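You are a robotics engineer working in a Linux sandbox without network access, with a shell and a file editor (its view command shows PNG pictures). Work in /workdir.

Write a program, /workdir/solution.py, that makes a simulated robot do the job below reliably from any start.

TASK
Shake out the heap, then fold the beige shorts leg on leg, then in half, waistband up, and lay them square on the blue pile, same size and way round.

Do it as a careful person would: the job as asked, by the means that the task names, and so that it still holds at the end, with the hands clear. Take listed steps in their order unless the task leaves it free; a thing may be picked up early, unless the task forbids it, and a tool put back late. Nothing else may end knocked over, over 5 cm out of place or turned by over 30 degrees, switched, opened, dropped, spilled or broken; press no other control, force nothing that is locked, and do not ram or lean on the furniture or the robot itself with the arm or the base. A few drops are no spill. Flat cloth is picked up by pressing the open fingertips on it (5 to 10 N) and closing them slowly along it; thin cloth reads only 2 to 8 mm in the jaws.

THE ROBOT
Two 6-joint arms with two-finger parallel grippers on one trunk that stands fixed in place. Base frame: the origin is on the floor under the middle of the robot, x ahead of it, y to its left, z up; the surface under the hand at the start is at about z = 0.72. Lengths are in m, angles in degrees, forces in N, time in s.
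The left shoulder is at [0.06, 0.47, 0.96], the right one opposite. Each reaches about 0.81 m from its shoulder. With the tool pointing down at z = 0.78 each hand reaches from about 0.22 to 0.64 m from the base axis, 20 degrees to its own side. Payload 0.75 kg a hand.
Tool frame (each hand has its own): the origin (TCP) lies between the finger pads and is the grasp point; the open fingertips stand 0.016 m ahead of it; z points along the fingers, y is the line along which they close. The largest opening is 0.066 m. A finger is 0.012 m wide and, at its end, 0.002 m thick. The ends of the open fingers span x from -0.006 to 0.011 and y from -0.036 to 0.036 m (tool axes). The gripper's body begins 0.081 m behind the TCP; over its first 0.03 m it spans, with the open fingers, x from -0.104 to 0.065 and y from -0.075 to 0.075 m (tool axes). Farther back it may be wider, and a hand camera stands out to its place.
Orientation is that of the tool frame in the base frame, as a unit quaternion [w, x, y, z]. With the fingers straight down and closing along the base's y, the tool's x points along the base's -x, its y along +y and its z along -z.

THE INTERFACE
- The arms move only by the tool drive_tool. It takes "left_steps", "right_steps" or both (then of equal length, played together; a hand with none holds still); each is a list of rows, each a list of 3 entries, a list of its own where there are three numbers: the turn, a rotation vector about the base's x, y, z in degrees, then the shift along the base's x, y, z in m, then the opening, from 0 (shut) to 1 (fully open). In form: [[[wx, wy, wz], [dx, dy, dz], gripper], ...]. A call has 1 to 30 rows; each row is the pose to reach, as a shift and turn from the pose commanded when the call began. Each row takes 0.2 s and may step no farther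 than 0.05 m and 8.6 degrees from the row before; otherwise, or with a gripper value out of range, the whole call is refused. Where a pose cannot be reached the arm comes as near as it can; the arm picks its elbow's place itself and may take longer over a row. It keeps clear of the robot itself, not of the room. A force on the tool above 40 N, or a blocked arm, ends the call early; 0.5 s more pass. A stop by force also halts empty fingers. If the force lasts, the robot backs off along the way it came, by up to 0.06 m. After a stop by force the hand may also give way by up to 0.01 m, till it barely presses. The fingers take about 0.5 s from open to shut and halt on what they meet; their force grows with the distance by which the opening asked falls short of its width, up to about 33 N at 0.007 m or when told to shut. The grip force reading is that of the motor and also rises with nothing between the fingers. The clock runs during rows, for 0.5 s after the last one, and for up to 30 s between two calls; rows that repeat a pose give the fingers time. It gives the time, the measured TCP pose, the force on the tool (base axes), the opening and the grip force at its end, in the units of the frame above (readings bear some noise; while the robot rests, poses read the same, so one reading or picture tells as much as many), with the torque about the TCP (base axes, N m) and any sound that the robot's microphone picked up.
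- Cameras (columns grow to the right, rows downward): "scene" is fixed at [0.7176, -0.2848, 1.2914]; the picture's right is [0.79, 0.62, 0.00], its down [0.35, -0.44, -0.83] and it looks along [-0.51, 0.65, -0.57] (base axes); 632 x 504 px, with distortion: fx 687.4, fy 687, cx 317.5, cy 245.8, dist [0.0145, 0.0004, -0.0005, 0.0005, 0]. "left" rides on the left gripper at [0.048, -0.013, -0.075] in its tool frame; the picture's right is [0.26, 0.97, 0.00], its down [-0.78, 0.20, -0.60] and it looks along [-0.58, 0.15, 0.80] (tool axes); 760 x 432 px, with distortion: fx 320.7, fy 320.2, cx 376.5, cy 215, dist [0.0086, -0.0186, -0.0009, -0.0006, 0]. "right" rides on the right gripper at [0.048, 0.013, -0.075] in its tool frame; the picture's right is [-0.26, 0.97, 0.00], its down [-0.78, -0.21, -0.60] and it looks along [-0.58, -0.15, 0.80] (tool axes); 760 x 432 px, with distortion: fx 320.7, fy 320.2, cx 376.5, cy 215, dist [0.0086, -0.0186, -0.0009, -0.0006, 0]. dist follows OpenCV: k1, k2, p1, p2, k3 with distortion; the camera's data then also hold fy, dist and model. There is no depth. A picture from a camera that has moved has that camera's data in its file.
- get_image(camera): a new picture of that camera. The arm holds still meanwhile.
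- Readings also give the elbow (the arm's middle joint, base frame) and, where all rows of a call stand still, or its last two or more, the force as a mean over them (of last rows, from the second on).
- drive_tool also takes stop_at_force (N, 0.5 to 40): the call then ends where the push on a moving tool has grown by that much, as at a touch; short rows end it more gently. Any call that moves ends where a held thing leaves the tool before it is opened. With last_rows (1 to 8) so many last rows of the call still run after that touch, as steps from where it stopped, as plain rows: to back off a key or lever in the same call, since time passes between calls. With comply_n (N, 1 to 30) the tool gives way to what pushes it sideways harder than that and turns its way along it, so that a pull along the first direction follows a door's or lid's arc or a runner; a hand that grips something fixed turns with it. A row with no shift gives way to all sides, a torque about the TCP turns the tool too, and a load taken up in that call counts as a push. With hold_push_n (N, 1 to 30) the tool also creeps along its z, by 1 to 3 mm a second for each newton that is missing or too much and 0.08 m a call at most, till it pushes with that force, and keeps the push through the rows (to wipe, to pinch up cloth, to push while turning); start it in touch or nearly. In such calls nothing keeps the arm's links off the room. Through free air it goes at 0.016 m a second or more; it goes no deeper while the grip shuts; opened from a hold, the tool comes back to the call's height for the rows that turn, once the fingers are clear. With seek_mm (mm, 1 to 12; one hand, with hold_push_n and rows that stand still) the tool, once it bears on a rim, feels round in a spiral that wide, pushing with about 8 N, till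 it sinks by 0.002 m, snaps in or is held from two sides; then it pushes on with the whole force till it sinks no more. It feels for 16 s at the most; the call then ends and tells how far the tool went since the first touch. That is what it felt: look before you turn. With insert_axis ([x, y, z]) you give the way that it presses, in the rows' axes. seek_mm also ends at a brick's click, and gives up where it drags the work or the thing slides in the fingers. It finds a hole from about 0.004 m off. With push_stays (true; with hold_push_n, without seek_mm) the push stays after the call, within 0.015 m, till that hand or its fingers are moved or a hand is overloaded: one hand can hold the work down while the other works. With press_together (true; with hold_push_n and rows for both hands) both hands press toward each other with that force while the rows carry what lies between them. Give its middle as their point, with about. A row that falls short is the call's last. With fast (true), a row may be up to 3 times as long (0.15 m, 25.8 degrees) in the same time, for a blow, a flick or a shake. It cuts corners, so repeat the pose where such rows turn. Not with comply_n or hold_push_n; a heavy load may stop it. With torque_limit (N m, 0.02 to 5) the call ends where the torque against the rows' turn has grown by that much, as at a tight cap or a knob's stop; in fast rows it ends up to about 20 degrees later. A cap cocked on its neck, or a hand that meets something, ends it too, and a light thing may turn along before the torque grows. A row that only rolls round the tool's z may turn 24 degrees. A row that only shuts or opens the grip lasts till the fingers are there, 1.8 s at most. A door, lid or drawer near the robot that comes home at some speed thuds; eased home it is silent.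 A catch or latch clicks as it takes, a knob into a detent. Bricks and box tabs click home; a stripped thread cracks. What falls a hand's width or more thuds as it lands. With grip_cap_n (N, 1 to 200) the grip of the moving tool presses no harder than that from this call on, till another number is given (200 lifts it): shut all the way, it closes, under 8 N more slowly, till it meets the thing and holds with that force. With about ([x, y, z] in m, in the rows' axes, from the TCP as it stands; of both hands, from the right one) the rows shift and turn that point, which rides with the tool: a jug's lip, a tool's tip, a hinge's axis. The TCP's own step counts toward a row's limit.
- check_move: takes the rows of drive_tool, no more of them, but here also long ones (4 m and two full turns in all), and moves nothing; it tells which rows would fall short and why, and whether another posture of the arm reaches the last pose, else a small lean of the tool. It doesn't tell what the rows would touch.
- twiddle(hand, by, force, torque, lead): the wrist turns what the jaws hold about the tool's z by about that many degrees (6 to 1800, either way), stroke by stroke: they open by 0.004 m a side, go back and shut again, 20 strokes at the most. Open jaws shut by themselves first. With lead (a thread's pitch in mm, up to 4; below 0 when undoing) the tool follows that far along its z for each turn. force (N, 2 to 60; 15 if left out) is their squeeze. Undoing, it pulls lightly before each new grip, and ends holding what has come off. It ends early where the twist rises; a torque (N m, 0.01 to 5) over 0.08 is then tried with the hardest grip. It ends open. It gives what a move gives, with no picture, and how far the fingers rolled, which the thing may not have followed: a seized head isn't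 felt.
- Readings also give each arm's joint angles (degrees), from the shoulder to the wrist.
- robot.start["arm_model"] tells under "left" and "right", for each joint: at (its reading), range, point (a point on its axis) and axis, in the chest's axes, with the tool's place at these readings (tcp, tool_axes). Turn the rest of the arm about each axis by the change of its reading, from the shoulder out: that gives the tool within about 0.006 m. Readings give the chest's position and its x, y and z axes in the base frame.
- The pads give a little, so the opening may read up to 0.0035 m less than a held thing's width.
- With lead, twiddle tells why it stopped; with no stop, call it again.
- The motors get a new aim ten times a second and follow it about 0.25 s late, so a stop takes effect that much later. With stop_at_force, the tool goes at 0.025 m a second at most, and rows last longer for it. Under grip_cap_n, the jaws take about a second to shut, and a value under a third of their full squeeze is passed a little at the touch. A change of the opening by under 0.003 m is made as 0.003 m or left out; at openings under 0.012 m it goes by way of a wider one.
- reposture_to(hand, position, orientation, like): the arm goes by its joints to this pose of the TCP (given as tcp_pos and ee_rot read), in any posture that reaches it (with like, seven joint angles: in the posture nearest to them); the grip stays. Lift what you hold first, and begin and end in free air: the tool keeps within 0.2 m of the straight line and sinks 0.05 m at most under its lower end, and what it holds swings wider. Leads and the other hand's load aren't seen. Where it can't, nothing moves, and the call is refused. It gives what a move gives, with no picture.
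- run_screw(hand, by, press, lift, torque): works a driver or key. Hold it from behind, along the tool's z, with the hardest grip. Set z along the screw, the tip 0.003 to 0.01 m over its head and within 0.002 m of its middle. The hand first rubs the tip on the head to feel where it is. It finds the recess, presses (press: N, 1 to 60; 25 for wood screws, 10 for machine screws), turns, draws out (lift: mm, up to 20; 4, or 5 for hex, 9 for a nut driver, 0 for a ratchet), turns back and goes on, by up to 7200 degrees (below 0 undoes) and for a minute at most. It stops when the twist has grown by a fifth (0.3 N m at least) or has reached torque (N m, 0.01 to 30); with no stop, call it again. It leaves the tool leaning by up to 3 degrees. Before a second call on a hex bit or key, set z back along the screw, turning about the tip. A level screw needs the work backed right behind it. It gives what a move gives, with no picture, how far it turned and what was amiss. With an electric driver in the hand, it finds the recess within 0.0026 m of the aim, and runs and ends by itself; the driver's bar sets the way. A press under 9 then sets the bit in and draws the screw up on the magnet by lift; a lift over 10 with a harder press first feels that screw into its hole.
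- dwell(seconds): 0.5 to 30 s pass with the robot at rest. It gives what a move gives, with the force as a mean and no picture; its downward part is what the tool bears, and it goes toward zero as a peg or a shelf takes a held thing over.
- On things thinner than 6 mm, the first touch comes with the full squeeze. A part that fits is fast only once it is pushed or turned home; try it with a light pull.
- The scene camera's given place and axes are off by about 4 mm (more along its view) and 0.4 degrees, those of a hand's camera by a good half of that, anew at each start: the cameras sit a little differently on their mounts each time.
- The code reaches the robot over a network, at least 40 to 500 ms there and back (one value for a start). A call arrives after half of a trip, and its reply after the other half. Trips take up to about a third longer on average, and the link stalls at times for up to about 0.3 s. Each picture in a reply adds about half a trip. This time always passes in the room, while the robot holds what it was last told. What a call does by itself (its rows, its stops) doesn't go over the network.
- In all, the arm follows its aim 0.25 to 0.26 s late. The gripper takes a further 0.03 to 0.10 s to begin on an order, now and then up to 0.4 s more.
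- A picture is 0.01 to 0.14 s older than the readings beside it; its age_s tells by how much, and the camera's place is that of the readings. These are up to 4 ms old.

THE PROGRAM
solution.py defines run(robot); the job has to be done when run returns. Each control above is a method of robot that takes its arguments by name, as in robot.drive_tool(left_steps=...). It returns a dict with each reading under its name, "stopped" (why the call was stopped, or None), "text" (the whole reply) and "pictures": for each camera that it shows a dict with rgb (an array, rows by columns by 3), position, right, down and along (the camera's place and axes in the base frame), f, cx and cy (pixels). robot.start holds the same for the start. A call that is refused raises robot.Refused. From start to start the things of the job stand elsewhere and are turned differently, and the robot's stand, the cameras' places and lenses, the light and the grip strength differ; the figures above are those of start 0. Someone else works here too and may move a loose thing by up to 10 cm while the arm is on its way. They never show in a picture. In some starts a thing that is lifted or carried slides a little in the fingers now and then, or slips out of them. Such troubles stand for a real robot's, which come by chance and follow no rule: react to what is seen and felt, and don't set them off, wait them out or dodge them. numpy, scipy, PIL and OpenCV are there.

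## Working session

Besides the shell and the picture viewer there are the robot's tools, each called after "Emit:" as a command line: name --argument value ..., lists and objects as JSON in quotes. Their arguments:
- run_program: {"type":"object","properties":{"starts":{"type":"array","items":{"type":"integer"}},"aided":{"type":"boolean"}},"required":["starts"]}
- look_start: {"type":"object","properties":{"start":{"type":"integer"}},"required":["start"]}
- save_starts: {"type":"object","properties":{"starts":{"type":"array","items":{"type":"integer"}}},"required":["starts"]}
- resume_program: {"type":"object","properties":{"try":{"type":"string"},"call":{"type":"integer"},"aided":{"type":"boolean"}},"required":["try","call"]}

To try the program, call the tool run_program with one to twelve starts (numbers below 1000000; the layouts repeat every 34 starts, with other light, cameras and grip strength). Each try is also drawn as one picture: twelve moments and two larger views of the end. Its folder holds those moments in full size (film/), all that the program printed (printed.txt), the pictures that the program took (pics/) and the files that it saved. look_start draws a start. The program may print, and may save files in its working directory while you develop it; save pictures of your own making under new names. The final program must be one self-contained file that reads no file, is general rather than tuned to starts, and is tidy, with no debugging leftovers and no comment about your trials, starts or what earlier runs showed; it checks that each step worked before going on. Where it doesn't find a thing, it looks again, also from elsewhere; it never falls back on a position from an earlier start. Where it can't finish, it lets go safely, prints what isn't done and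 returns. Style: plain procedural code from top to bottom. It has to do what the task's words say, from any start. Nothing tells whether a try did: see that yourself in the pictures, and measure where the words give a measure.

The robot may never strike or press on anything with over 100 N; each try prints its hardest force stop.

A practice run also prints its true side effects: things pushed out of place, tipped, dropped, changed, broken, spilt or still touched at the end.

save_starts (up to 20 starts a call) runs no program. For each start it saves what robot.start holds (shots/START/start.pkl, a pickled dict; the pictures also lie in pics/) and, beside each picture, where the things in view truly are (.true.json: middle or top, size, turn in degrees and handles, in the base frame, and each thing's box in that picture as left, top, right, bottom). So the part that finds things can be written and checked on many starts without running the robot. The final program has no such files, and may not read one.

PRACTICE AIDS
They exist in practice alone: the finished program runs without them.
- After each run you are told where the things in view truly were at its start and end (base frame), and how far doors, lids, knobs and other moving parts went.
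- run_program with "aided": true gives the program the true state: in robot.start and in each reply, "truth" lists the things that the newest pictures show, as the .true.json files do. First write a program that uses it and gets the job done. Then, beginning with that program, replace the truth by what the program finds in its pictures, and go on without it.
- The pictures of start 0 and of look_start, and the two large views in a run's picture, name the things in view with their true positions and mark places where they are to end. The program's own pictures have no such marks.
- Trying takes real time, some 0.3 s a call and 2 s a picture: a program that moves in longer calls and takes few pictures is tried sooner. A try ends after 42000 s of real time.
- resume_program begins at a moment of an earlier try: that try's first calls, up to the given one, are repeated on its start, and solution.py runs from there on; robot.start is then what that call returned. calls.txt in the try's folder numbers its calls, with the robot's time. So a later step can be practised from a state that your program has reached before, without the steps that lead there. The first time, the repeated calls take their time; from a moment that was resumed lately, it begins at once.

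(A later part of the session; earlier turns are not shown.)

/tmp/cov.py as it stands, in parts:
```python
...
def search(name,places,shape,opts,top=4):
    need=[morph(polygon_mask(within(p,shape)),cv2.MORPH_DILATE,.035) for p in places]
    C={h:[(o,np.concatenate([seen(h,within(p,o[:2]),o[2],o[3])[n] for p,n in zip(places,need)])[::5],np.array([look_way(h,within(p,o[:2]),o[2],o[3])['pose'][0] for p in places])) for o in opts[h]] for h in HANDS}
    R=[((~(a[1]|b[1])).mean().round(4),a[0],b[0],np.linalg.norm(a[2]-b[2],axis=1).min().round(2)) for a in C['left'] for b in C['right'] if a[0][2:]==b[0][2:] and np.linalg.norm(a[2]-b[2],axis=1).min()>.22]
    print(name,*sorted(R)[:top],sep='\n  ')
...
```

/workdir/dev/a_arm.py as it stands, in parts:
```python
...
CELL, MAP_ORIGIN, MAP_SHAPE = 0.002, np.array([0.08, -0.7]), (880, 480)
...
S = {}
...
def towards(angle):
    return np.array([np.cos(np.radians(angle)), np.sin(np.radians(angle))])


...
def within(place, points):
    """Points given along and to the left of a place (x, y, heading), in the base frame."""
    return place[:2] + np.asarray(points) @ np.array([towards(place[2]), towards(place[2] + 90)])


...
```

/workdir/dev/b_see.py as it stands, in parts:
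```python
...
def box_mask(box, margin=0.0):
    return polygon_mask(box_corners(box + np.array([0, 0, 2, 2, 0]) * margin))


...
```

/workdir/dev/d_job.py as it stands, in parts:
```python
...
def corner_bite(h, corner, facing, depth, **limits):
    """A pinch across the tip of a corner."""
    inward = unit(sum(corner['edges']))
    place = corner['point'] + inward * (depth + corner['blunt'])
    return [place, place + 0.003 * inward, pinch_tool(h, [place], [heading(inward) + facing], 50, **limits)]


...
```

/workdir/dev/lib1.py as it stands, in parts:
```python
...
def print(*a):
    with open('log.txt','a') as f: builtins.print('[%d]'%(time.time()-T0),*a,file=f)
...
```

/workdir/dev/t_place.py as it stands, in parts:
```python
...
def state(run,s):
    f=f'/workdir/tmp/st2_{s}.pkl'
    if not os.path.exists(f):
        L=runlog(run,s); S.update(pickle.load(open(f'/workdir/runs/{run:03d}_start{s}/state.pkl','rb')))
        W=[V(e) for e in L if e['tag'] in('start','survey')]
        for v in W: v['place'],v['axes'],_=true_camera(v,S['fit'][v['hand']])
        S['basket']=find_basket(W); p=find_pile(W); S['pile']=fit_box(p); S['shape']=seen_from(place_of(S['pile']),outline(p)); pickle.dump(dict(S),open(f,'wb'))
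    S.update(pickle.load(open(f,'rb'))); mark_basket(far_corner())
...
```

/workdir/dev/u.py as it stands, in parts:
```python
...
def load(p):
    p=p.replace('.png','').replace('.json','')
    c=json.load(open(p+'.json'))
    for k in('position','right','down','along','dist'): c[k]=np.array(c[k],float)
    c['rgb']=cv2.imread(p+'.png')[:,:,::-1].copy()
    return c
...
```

View /workdir/tmp/a.png

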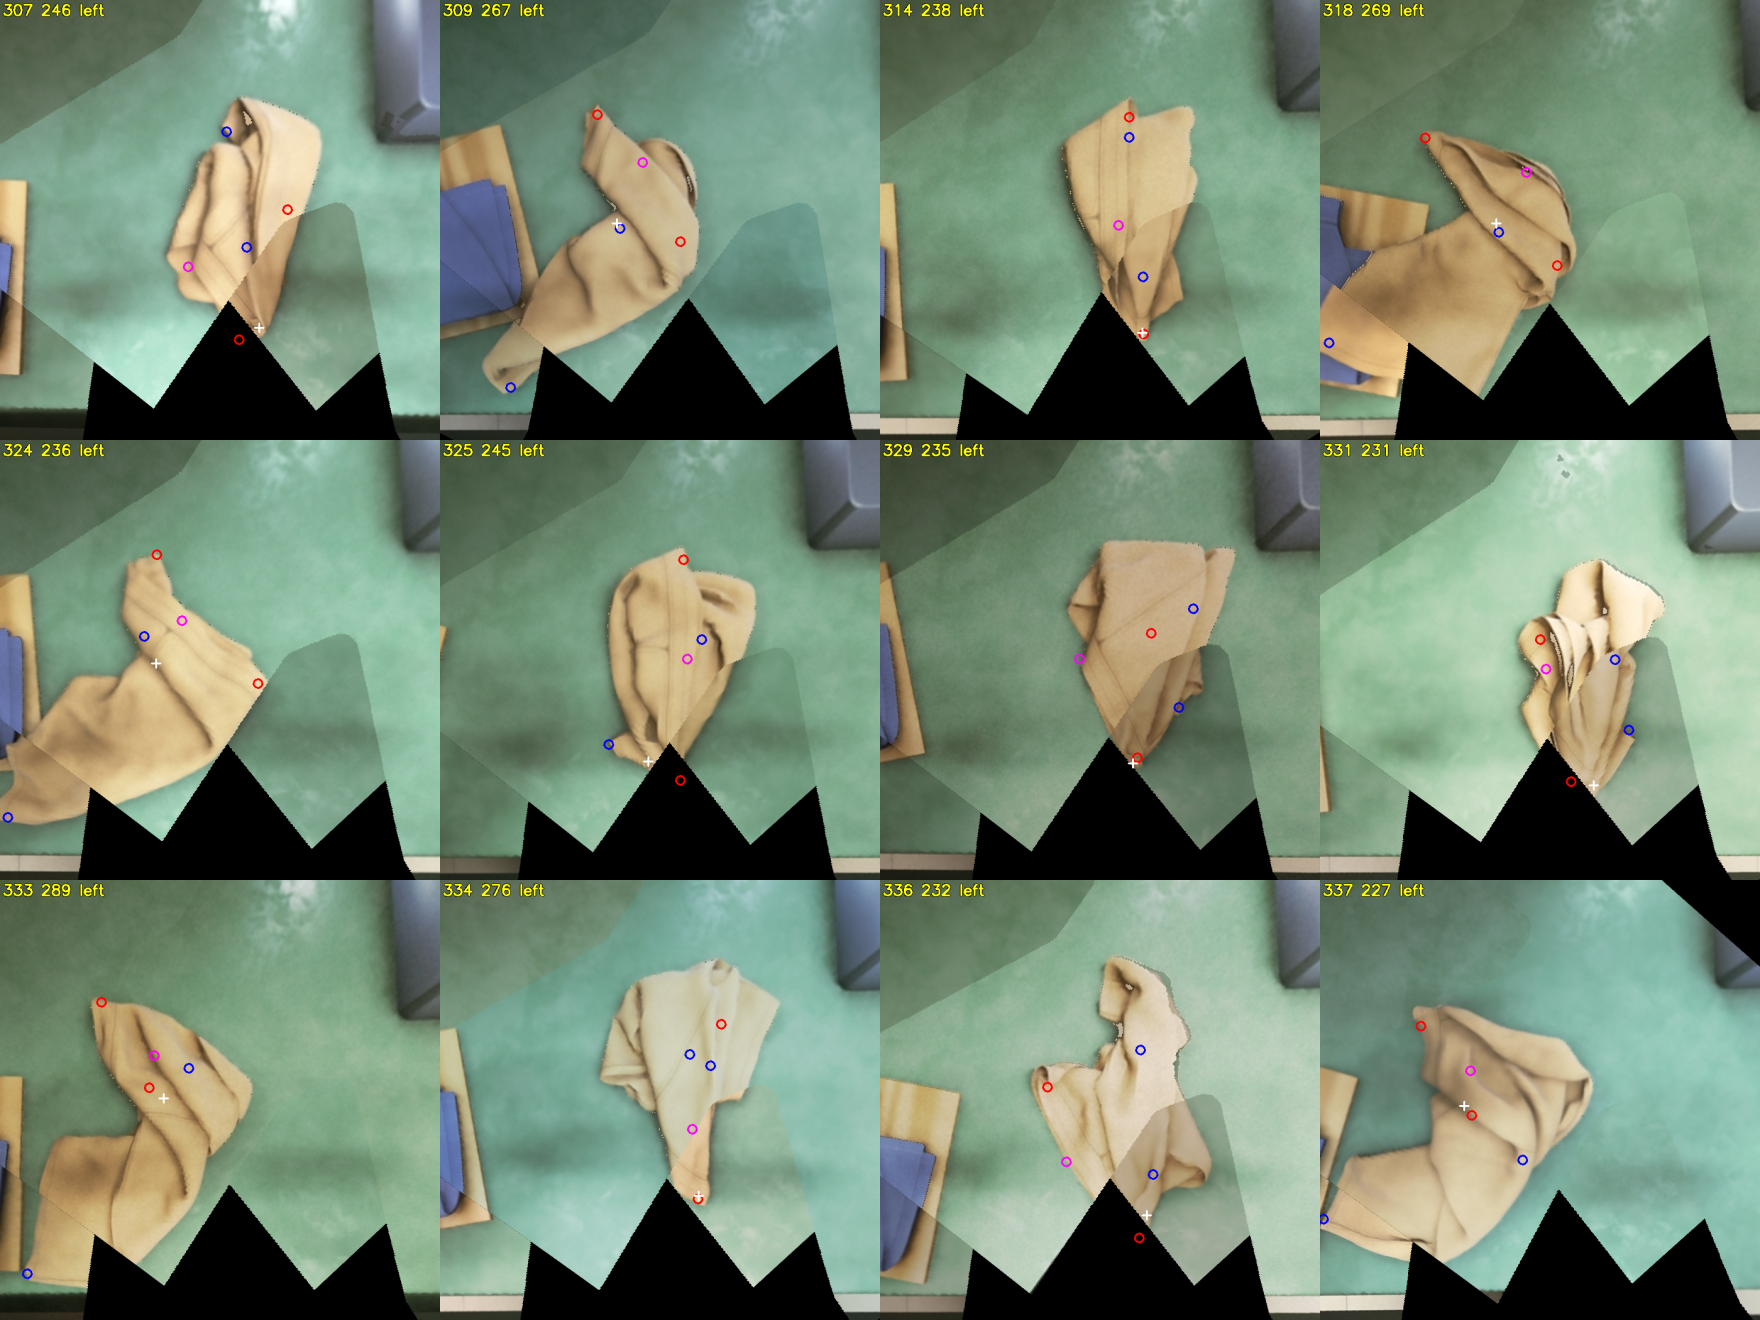

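```bash
cd /workdir/runs; for s in 309 318 324 333; do echo == $s; awk '/PASS 2/{exit} {a[NR]=$0} END{for(i=NR-7;i<NR;i++) print a[i]}' 032_start$s/log.txt | cut -c1-260; done; grep -h -E 'STOPPED|REFUSED' 032_*/log.txt | sed -E 's/^\[[^]]*\]//' | cut -c1-150 | sort | uniq -c | sort -rn | head -20
```

```text
== 309
[1914|256.3] shake left [0.549, 0.181, 0.928] err [-1, 3, -5] r [-0.0, -0.3, -0.8] Fz -8.1 w 2.6 g 11.4
[1922|257.3] STOPPED None row 1 (row 1: joint 6 at its end (1 is at the shoulder); short by 0.013 m and 1.0 degrees) [5, 9, 13, 15]
[1927|258.1] STOPPED None row 1 (row 1: joint 6 at its end (1 is at the shoulder); short by 0.024 m and 2.0 degrees) [5, 11, 14]
[1933|258.9] STOPPED None row 1 (row 1: joint 6 at its end (1 is at the shoulder); short by 0.032 m and 5.0 degrees) [7, 10]
[1948|260.1] STOPPED None row 1 (row 1: joint 6 at its end (1 is at the shoulder); short by 0.004 m and 8.0 degrees) [3, 6, 8, 10]
[1952|261.4] STOPPED None row 1 (row 1: joint 6 at its end (1 is at the shoulder); short by 0.013 m and 8.0 degrees) [3, 5, 7]
[1952|262.7] STOPPED None row 1 (row 1: joint 6 at its end (1 is at the shoulder); short by 0.034 m and 11.0 degrees) [2, 4]
== 318
[1857|255.2] shake left [0.545, 0.182, 0.924] err [-6, 4, -6] r [0.0, 0.1, -0.7] Fz -8.1 w 2.7 g 13.3
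[1868|256.6] STOPPED None row 2 (row 2: joint 6 at its end (1 is at the shoulder); short by 0.06 m and 8.0 degrees) [5, 9, 13, 15]
[1876|257.7] STOPPED None row 1 (row 1: joint 6 at its end (1 is at the shoulder); short by 0.03 m and 2.0 degrees) [4, 10, 13]
[1884|258.7] STOPPED None row 1 (row 1: joint 6 at its end (1 is at the shoulder); short by 0.03 m and 5.0 degrees) [7, 10]
[1899|260.4] STOPPED None row 1 (row 1: joint 6 at its end (1 is at the shoulder); short by 0.004 m and 7.0 degrees) [3, 6, 8, 10]
[1907|261.9] STOPPED None row 1 (row 1: joint 6 at its end (1 is at the shoulder); short by 0.012 m and 7.0 degrees) [3, 5, 7]
[1908|263.5] STOPPED None row 1 (row 1: joint 6 at its end (1 is at the shoulder); short by 0.035 m and 11.0 degrees) [2, 4]
== 324
[1510|224.2] shake left [0.55, 0.214, 0.934] err [-2, 1, -6] r [0.1, 0.1, -1.1] Fz -8.7 w 2.9 g 12.7
[1518|225.2] STOPPED None row 1 (row 1: joint 6 at its end (1 is at the shoulder); short by 0.026 m and 3.0 degrees) [5, 9, 13, 15]
[1525|226.0] STOPPED None row 1 (row 1: joint 6 at its end (1 is at the shoulder); short by 0.024 m and 2.0 degrees) [5, 11, 14]
[1531|226.8] STOPPED None row 1 (row 1: joint 6 at its end (1 is at the shoulder); short by 0.032 m and 5.0 degrees) [7, 10]
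[1543|228.1] STOPPED None row 1 (row 1: joint 6 at its end (1 is at the shoulder); short by 0.003 m and 7.0 degrees) [3, 6, 8, 10]
[1549|229.5] STOPPED None row 1 (row 1: joint 6 at its end (1 is at the shoulder); short by 0.013 m and 7.0 degrees) [3, 5, 7]
[1550|230.8] STOPPED None row 1 (row 1: joint 6 at its end (1 is at the shoulder); short by 0.034 m and 10.0 degrees) [2, 4]
== 333
[1955|275.9] shake left [0.547, 0.214, 0.934] err [-2, 1, -2] r [0.2, 0.1, -0.4] Fz -8.3 w 2.0 g 12.8
[1966|277.0] STOPPED None row 1 (row 1: joint 6 at its end (1 is at the shoulder); short by 0.014 m and 1.0 degrees) [5, 9, 13, 15]
[1978|278.2] STOPPED None row 1 (row 1: joint 6 at its end (1 is at the shoulder); short by 0.025 m and 1.0 degrees) [5, 11, 14]
[1991|279.4] STOPPED None row 1 (row 1: joint 6 at its end (1 is at the shoulder); short by 0.03 m and 5.0 degrees) [7, 10]
[2005|280.6] STOPPED None row 1 (row 1: joint 6 at its end (1 is at the shoulder); short by 0.006 m and 7.0 degrees) [3, 6, 8, 10]
[2013|282.3] STOPPED None row 1 (row 1: joint 6 at its end (1 is at the shoulder); short by 0.014 m and 7.0 degrees) [3, 5, 7]
[2014|283.9] STOPPED None row 1 (row 1: joint 6 at its end (1 is at the shoulder); short by 0.036 m and 10.0 degrees) [2, 4]
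      5  STOPPED stopped in row 5 (left hand): the held thing left the tool; the commanded pose is now the measured one  [5, 6]
      3  STOPPED None row 6 (row 6: joint 6 at its end (1 is at the shoulder); short by 0.024 m and 1.0 degrees) [3, 6, 9]
      3  STOPPED None row 6 (row 6: joint 6 at its end (1 is at the shoulder); short by 0.022 m and 0.0 degrees) [3, 6, 9]
      3  STOPPED None row 1 (row 1: joint 6 at its end (1 is at the shoulder); short by 0.013 m and 0.0 degrees) [1, 2, 3, 4]
      3  STOPPED None row 1 (row 1: joint 6 at its end (1 is at the shoulder); short by 0.012 m and 2.0 degrees) [4, 9]
      3  STOPPED None row 1 (row 1: joint 6 at its end (1 is at the shoulder); short by 0.004 m and 7.0 degrees) [3, 6, 8, 10]
      2  STOPPED None row 6 (row 6: joint 6 at its end (1 is at the shoulder); short by 0.018 m and 0.0 degrees) [3, 6, 9]
      2  STOPPED None row 1 (row 1: joint 6 at its end (1 is at the shoulder); short by 0.035 m and 11.0 degrees) [2, 4]
      2  STOPPED None row 1 (row 1: joint 6 at its end (1 is at the shoulder); short by 0.032 m and 5.0 degrees) [7, 10]
      2  STOPPED None row 1 (row 1: joint 6 at its end (1 is at the shoulder); short by 0.031 m and 0.0 degrees) [1, 2, 3, 4]
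      2  STOPPED None row 1 (row 1: joint 6 at its end (1 is at the shoulder); short by 0.03 m and 5.0 degrees) [7, 10]
      2  STOPPED None row 1 (row 1: joint 6 at its end (1 is at the shoulder); short by 0.024 m and 2.0 degrees) [5, 11, 14]
      2  STOPPED None row 1 (row 1: joint 6 at its end (1 is at the shoulder); short by 0.014 m and 1.0 degrees) [5, 9, 13, 15]
      2  STOPPED None row 1 (row 1: joint 6 at its end (1 is at the shoulder); short by 0.013 m and 7.0 degrees) [3, 5, 7]
      2  STOPPED None row 1 (row 1: joint 6 at its end (1 is at the shoulder); short by 0.012 m and 1.0 degrees) [13]
      1  STOPPED stopped in row 6 (right hand): the force on the tool passed its limit at 54 N (the readings are from after the stop); the commanded pose is n
      1  STOPPED stopped in row 5 (left hand): the held thing left the tool; the commanded pose is now the measured one  [1, 3, 5]
      1  STOPPED stopped in row 5 (left hand): the force on the tool passed its limit at 40 N (the readings are from after the stop); the commanded pose is no
      1  STOPPED stopped in row 4 (left hand): the held thing left the tool; the commanded pose is now the measured one  [5, 6]
      1  STOPPED stopped in row 3 (left hand): the held thing left the tool; the commanded pose is now the measured one  [4, 6, 11, 14, 17, 33]
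```

```bash
cd /workdir/runs; grep -B5 -A3 'force on the tool' 032_start336/log.txt | cut -c1-230; echo; grep -B5 -A3 'force on the tool' 032_start329/log.txt | cut -c1-230; echo; grep -c 'held thing left' 032_*/log.txt; grep 'held thing left' 032_*/log.txt 030_*/log.txt| cut -c1-60; grep -l 'force on the tool' 02[6-9]_*/log.txt 03[01]*/log.txt
```

```text
[190|48.3] shake left [0.38, 0.103, 1.441] err [13, -9, -9] r [2.0, -0.7, -1.0] Fz -19.1 w 3.2 g 14.5
[278|58.1]   TRUTH fan3 [[0.462, 0.178, 0.721], [0.166, 0.35, 0.702], [0.334, 0.062, 0.737], [0.612, 0.044, 0.843]] neck [0.5, -0.006, 0.733] top 0.858 open 0.37  
[278|58.1]    corner * [0.347, 0.053] 131 round 7.9 span 0.297
[311|61.2] track [0.0, -2.0] 0.989
[323|62.3] low right [0.349, 0.046, 0.764] err [-4, -8, -1] r [-0.5, 1.1, -0.3] Fz 5.3 w 47.8 g 0.1
[344|64.0] STOPPED stopped in row 6 (right hand): the force on the tool passed its limit at 54 N (the readings are from after the stop); the commanded pose is now the measured one  [3]
[371|66.2] press right [0.356, 0.056, 0.74] err [0, 2, 0] r [-0.1, -0.4, 0.6] Fz 13.2 w 47.1 g 1.2
[410|69.0] shut right [0.364, 0.053, 0.739] err [5, -3, -1] r [0.4, -0.3, 0.9] Fz 5.4 w 6.0 g 3.3
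[433|70.6] lift right [0.359, 0.052, 0.766] err [0, -4, -18] r [0.5, 1.1, 0.3] Fz -9.3 w 3.0 g 13.8

[1587|238.7]    corner   [0.678, -0.145] 82 round 3.2 span 0.0
[1587|238.7]    corner   [0.451, -0.114] 115 round 5.1 span 0.0
[1587|238.7]    corner   [0.582, 0.103] 129 round 6.6 span 0.0
[1590|241.8] track [0.0, 2.0] 0.979
[1591|243.0] low left [0.328, 0.002, 0.777] err [-12, 7, 16] r [-1.1, 0.5, 1.2] Fz 4.4 w 47.9 g 0.0
[1597|244.5] STOPPED stopped in row 5 (left hand): the force on the tool passed its limit at 40 N (the readings are from after the stop); the commanded pose is now the measured one  [3]
[1601|246.7] press left [0.335, -0.003, 0.737] err [2, -3, 0] r [-0.9, 0.4, -0.1] Fz 10.9 w 49.0 g 2.4
[1625|249.1] shut left [0.335, -0.003, 0.736] err [-1, -3, -1] r [-0.4, 0.4, -0.1] Fz 5.0 w 7.9 g 6.1
[1642|250.7] lift left [0.334, 0.001, 0.765] err [-1, 2, -17] r [0.7, -0.5, 0.1] Fz -7.5 w 4.7 g 16.2

032_start307/log.txt:1
032_start309/log.txt:1
032_start314/log.txt:1
032_start318/log.txt:1
032_start324/log.txt:1
032_start325/log.txt:1
032_start329/log.txt:0
032_start331/log.txt:1
032_start333/log.txt:0
032_start334/log.txt:1
032_start336/log.txt:3
032_start337/log.txt:0
032_start307/log.txt:[104|43.9] STOPPED stopped in row 5 (le
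032_start309/log.txt:[2030|278.2] STOPPED stopped in row 4 (
032_start314/log.txt:[1807|257.4] STOPPED stopped in row 17 
032_start318/log.txt:[1995|282.0] STOPPED stopped in row 2 (
032_start324/log.txt:[577|108.6] STOPPED stopped in row 5 (l
032_start325/log.txt:[1718|261.5] STOPPED stopped in row 5 (
032_start331/log.txt:[2098|305.5] STOPPED stopped in row 3 (
032_start334/log.txt:[815|146.0] STOPPED stopped in row 5 (l
032_start336/log.txt:[602|104.8] STOPPED stopped in row 5 (l
032_start336/log.txt:[1754|244.8] STOPPED stopped in row 5 (
032_start336/log.txt:[1767|245.8] STOPPED stopped in row 1 (
030_start247/log.txt:[1193|193.3] STOPPED stopped in row 5 (
030_start247/log.txt:[1209|194.5] STOPPED stopped in row 1 (
030_start253/log.txt:[1073|176.2] STOPPED stopped in row 3 (
030_start259/log.txt:[2576|374.1] STOPPED stopped in row 3 (
030_start264/log.txt:[2619|395.2] STOPPED stopped in row 5 (
030_start271/log.txt:[443|70.4] STOPPED stopped in row 2 (ri
026_start138/log.txt
026_start141/log.txt
027_start188/log.txt
027_start193/log.txt
027_start200/log.txt
027_start203/log.txt
028_start205/log.txt
028_start206/log.txt
028_start207/log.txt
028_start209/log.txt
028_start211/log.txt
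028_start221/log.txt
028_start224/log.txt
028_start226/log.txt
028_start233/log.txt
029_start0/log.txt
029_start13/log.txt
029_start2/log.txt
029_start3/log.txt
029_start5/log.txt
030_start240/log.txt
030_start243/log.txt
030_start252/log.txt
031_start278/log.txt
031_start289/log.txt
031_start290/log.txt
031_start302/log.txt
031_start304/log.txt
```

```bash
cd /workdir/runs; grep -B1 'force on the tool' 02[6-9]_*/log.txt 03*/log.txt | grep -v '^--' | paste - - | sed -E 's/^([0-9]+)_start([0-9]+)[^ ]* (\w+ \w+) .*err (\[[^]]*\]).*stopped in row ([0-9]+) \((\w+).* at ([0-9]+) N.*one +(.*)/\7 N \1:\2 after \3 err \4 row \5 \6 \8/' | cut -c1-120 | sort -rn | head -60
```

```text
60 N 027:200 after low left err [0, 0, 0] row 3 left [3]
53 N 027:188 after low left err [0, 0, 0] row 3 left [3]
51 N 028:205 after low left err [0, 0, 0] row 3 left [3]
50 N 028:211 after press right err [2, 3, 0] row 2 left [5, 6]
50 N 028:206 after low left err [0, 0, 0] row 3 left [3]
49 N 028:207 after low right err [3, 6, 11] row 6 right [3]
47 N 028:211 after low right err [-1, 0, -1] row 6 left [3]
44 N 028:209 after low right err [-5, -6, 1] row 5 right [3]
42 N 028:209 after low right err [-7, -7, 1] row 5 right [3]
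42 N 026:141 after low right err [1, 6, 13] row 5 right [3]
42 N 026:138 after low right err [-4, -5, 0] row 5 right [3]
41 N 026:141 after press right err [0, 0, 0] row 6 right [5, 6]
40 N 028:209 after low right err [-6, -3, -2] row 5 right [3]
40 N 028:209 after low right err [-3, -7, 0] row 5 right [3]
40 N 028:207 after press right err [0, 0, 0] row 4 right [5, 6]
40 N 028:205 after low right err [-4, -7, 1] row 6 right [3]
40 N 027:203 after low right err [0, 1, -1] row 6 left [3]
40 N 027:200 after low right err [-1, 1, 2] row 6 left [3]
40 N 027:193 after low right err [-2, -9, 0] row 5 right [3]
032_start336/log.txt:[344|64.0] STOPPED stopped in row 6 (right hand): the force on the tool passed its limit at 54 N (t
032_start329/log.txt:[1597|244.5] STOPPED stopped in row 5 (left hand): the force on the tool passed its limit at 40 N (
031_start304/log.txt:[2221|347.7] STOPPED stopped in row 6 (right hand): the force on the tool passed its limit at 40 N 
031_start302/log.txt:[969|171.6] STOPPED stopped in row 7 (right hand): the force on the tool passed its limit at 40 N (
031_start290/log.txt:[628|115.6] STOPPED stopped in row 4 (left hand): the force on the tool passed its limit at 50 N (t
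031_start289/log.txt:[1987|323.6] STOPPED stopped in row 4 (left hand): the force on the tool passed its limit at 50 N (
031_start278/log.txt:[858|142.3] STOPPED stopped in row 6 (right hand): the force on the tool passed its limit at 40 N (
030_start252/log.txt:[407|65.9] STOPPED stopped in row 6 (right hand): the force on the tool passed its limit at 40 N (t
030_start243/log.txt:[504|78.9] STOPPED stopped in row 6 (right hand): the force on the tool passed its limit at 40 N (t
030_start240/log.txt:[448|71.9] STOPPED stopped in row 6 (right hand): the force on the tool passed its limit at 40 N (t
029_start5/log.txt:[317|67.1] STOPPED stopped in row 6 (right hand): the force on the tool passed its limit at 40 N (the
029_start3/log.txt:[906|172.3] STOPPED stopped in row 5 (left hand): the force on the tool passed its limit at 58 N (the
029_start2/log.txt:[268|62.1] STOPPED stopped in row 6 (right hand): the force on the tool passed its limit at 40 N (the
029_start13/log.txt:[660|134.0] STOPPED stopped in row 5 (left hand): the force on the tool passed its limit at 40 N (th
029_start0/log.txt:[160|60.7] STOPPED stopped in row 6 (left hand): the force on the tool passed its limit at 40 N (the 
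028_start233/log.txt:[1811|306.6] STOPPED stopped in row 3 (left hand): the force on the tool passed its limit at 61 N (
028_start226/log.txt:[1667|243.6] STOPPED stopped in row 3 (left hand): the force on the tool passed its limit at 67 N (
028_start226/log.txt:[1651|242.6] STOPPED stopped in row 1 (left hand): the force on the tool passed its limit at 61 N (
028_start226/log.txt:[1614|239.8] STOPPED stopped in row 2 (left hand): the force on the tool passed its limit at 59 N (
028_start224/log.txt:[309|86.9] STOPPED stopped in row 5 (left hand): the force on the tool passed its limit at 40 N (th
028_start224/log.txt:[1637|273.2] STOPPED stopped in row 3 (left hand): the force on the tool passed its limit at 45 N (
028_start221/log.txt:[345|68.8] STOPPED stopped in row 5 (right hand): the force on the tool passed its limit at 42 N (t
028_start221/log.txt:[1655|246.2] STOPPED stopped in row 3 (left hand): the force on the tool passed its limit at 62 N (
028_start221/log.txt:[1634|244.7] STOPPED stopped in row 1 (left hand): the force on the tool passed its limit at 55 N (
028_start221/log.txt:[1597|241.7] STOPPED stopped in row 2 (left hand): the force on the tool passed its limit at 56 N (
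028_start211/log.txt:[745|165.8] STOPPED stopped in row 7 (left hand): the force on the tool passed its limit at 40 N (t
028_start211/log.txt:[2738|442.0] STOPPED stopped in row 2 (left hand): the force on the tool passed its limit at 44 N (
028_start211/log.txt:[2702|438.5] STOPPED stopped in row 6 (left hand): the force on the tool passed its limit at 43 N (
028_start211/log.txt:[1735|301.4] STOPPED stopped in row 3 (left hand): the force on the tool passed its limit at 50 N (
028_start211/log.txt:[1717|300.0] STOPPED stopped in row 1 (left hand): the force on the tool passed its limit at 46 N (
028_start211/log.txt:[1682|297.6] STOPPED stopped in row 2 (left hand): the force on the tool passed its limit at 44 N (
028_start206/log.txt:[1608|249.6] STOPPED stopped in row 1 (left hand): the force on the tool passed its limit at 40 N (
028_start206/log.txt-[1570|241.5] RESULT None	028_start206/log.txt:[1588|248.0] STOPPED stopped in row 2 (left hand): th
028_start205/log.txt:[1351|214.0] STOPPED stopped in row 1 (left hand): the force on the tool passed its limit at 53 N (
028_start205/log.txt-[1322|207.8] RESULT None	028_start205/log.txt:[1334|213.0] STOPPED stopped in row 2 (left hand): th
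027_start200/log.txt:[5507|306.3] STOPPED stopped in row 1 (left hand): the force on the tool passed its limit at 50 N (
027_start200/log.txt-[5459|299.4]   TRUTH final [[0.351, 0.309, 0.763], [0.385, 0.304, 0.77], [0.497, 0.429, 0.775], [0.
027_start188/log.txt:[5280|290.2] STOPPED stopped in row 1 (left hand): the force on the tool passed its limit at 48 N (
027_start188/log.txt-[5205|281.8]   TRUTH final [[0.477, 0.349, 0.769], [0.506, 0.371, 0.772], [0.57, 0.501, 0.778], [0.
```

```bash
cd /workdir/dev; cat > t_wr.py <<'E'
from t_base import *
import re
src=open('d_job.py').read(); exec(compile(src,'d_job','exec'))
seen={}
for d in sorted(glob.glob('/workdir/runs/02[7-9]_start*')+glob.glob('/workdir/runs/030_start*')):
    txt=open(d+'/log.txt').read(); m=re.search(r'\] folded (\[.*?\])',txt); s=int(d.split('start')[1])
    if not m: continue
    st=pickle.load(open(d+'/state.pkl','rb')); S.update(st); S['clutter']=box_mask(S['basket'],.008) if S.get('basket') is not None else np.zeros(MAP_SHAPE,bool)
    place=np.array(eval(m[1])); out=[]
    for pull in (0,.04,.08):
        p=within(place,(.14,-.045))+pull*towards(place[2]+135)
        c={'point':p,'edges':[towards(place[2]+90),towards(place[2]+180)],'blunt':.002}
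        out.append(''.join(n if corner_bite(h,c,f,.016)[2] is not None else '-' for n,h,f in(('L','left',180),('r','right',0),('R','right',180))))
    print(s%34,place.round(2),within(place,(.14,-.045)).round(2),'corner',within(place,(-.139,.158)).round(2),out)
E
python3 t_wr.py | sort -n | cut -c1-120
```

```text
0 [  0.48   0.18 -44.  ] [0.54 0.05] corner [0.48 0.39] ['L--', 'L--', 'L--']
1 [  0.47   0.14 -32.  ] [0.56 0.03] corner [0.43 0.35] ['L--', 'L--', 'L--']
2 [  0.44   0.01 -24.  ] [ 0.55 -0.09] corner [0.37 0.21] ['-rR', 'LrR', 'LrR']
2 [  0.45   0.05 -21.  ] [ 0.57 -0.04] corner [0.38 0.25] ['LrR', 'LrR', 'LrR']
2 [  0.46   0.06 -12.  ] [ 0.58 -0.02] corner [0.35 0.24] ['L--', 'L--', 'L--']
3 [  0.51   0.08 -13.  ] [0.64 0.01] corner [0.41 0.27] ['---', 'L--', 'L--']
4 [  0.47   0.09 -20.  ] [0.58 0.  ] corner [0.39 0.29] ['L--', 'L--', 'L--']
5 [  0.43   0.02 -25.  ] [ 0.53 -0.07] corner [0.37 0.23] ['LrR', 'LrR', 'LrR']
5 [  0.44   0.04 -15.  ] [ 0.57 -0.04] corner [0.35 0.23] ['LrR', 'LrR', 'LrR']
6 [  0.48   0.25 -48.  ] [0.54 0.12] corner [0.5  0.46] ['L--', 'L--', 'L--']
7 [  0.47   0.22 -42.  ] [0.55 0.09] corner [0.47 0.43] ['L--', 'L--', 'L--']
8 [  0.47   0.15 -27.  ] [0.58 0.05] corner [0.42 0.35] ['L--', 'L--', 'L--']
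9 [  0.49   0.07 -14.  ] [ 0.62 -0.01] corner [0.4  0.26] ['---', 'L--', 'L--']
10 [  0.48   0.13 -14.  ] [0.61 0.05] corner [0.38 0.31] ['L--', 'L--', 'L--']
11 [  0.46   0.16 -18.  ] [0.58 0.08] corner [0.38 0.36] ['L--', 'L--', 'L--']
12 [  0.47   0.06 -10.  ] [ 0.6 -0. ] corner [0.36 0.24] ['L--', 'L--', 'L--']
13 [  0.47   0.18 -47.  ] [0.53 0.04] corner [0.49 0.38] ['LrR', 'L--', 'L--']
14 [  0.48   0.14 -31.  ] [0.58 0.03] corner [0.44 0.35] ['L--', 'L--', 'L--']
15 [  0.48   0.2  -42.  ] [0.56 0.08] corner [0.48 0.41] ['L--', 'L--', 'L--']
16 [  0.49   0.2  -41.  ] [0.57 0.07] corner [0.49 0.41] ['L--', 'L--', 'L--']
17 [ 0.47  0.04 -8.  ] [ 0.6  -0.03] corner [0.35 0.21] ['---', 'L--', 'L--']
17 [ 0.47  0.05 -1.  ] [0.61 0.01] corner [0.33 0.21] ['L--', 'L--', 'L--']
18 [  0.46   0.15 -43.  ] [0.53 0.02] corner [0.46 0.36] ['LrR', 'L--', 'L--']
19 [  0.45   0.19 -40.  ] [0.53 0.07] corner [0.45 0.4 ] ['L--', 'L--', 'L--']
20 [  0.48   0.21 -40.  ] [0.56 0.09] corner [0.47 0.42] ['L--', 'L--', 'L--']
21 [  0.47   0.24 -34.  ] [0.56 0.12] corner [0.44 0.45] ['L--', 'L--', 'L--']
22 [  0.49   0.09 -11.  ] [0.61 0.02] corner [0.38 0.27] ['L--', 'L--', 'L--']
23 [  0.47   0.16 -47.  ] [0.53 0.02] corner [0.49 0.37] ['LrR', 'L--', 'L--']
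24 [  0.48   0.1  -31.  ] [ 0.58 -0.01] corner [0.45 0.31] ['LrR', 'L--', 'L--']
25 [  0.48   0.18 -34.  ] [0.57 0.06] corner [0.45 0.39] ['L--', 'L--', 'L--']
26 [  0.45   0.13 -25.  ] [0.56 0.03] corner [0.39 0.33] ['L--', 'L--', 'L--']
28 [  0.47   0.16 -37.  ] [0.55 0.03] corner [0.45 0.36] ['L--', 'L--', 'L--']
29 [  0.47   0.25 -41.  ] [0.54 0.13] corner [0.47 0.46] ['L--', 'L--', 'L--']
30 [  0.45   0.11 -15.  ] [0.57 0.03] corner [0.35 0.3 ] ['L--', 'L--', 'L--']
32 [  0.45   0.15 -34.  ] [0.54 0.03] corner [0.42 0.35] ['LrR', 'L--', 'L--']
33 [  0.48   0.21 -38.  ] [0.56 0.09] corner [0.47 0.42] ['L--', 'L--', 'L--']
```

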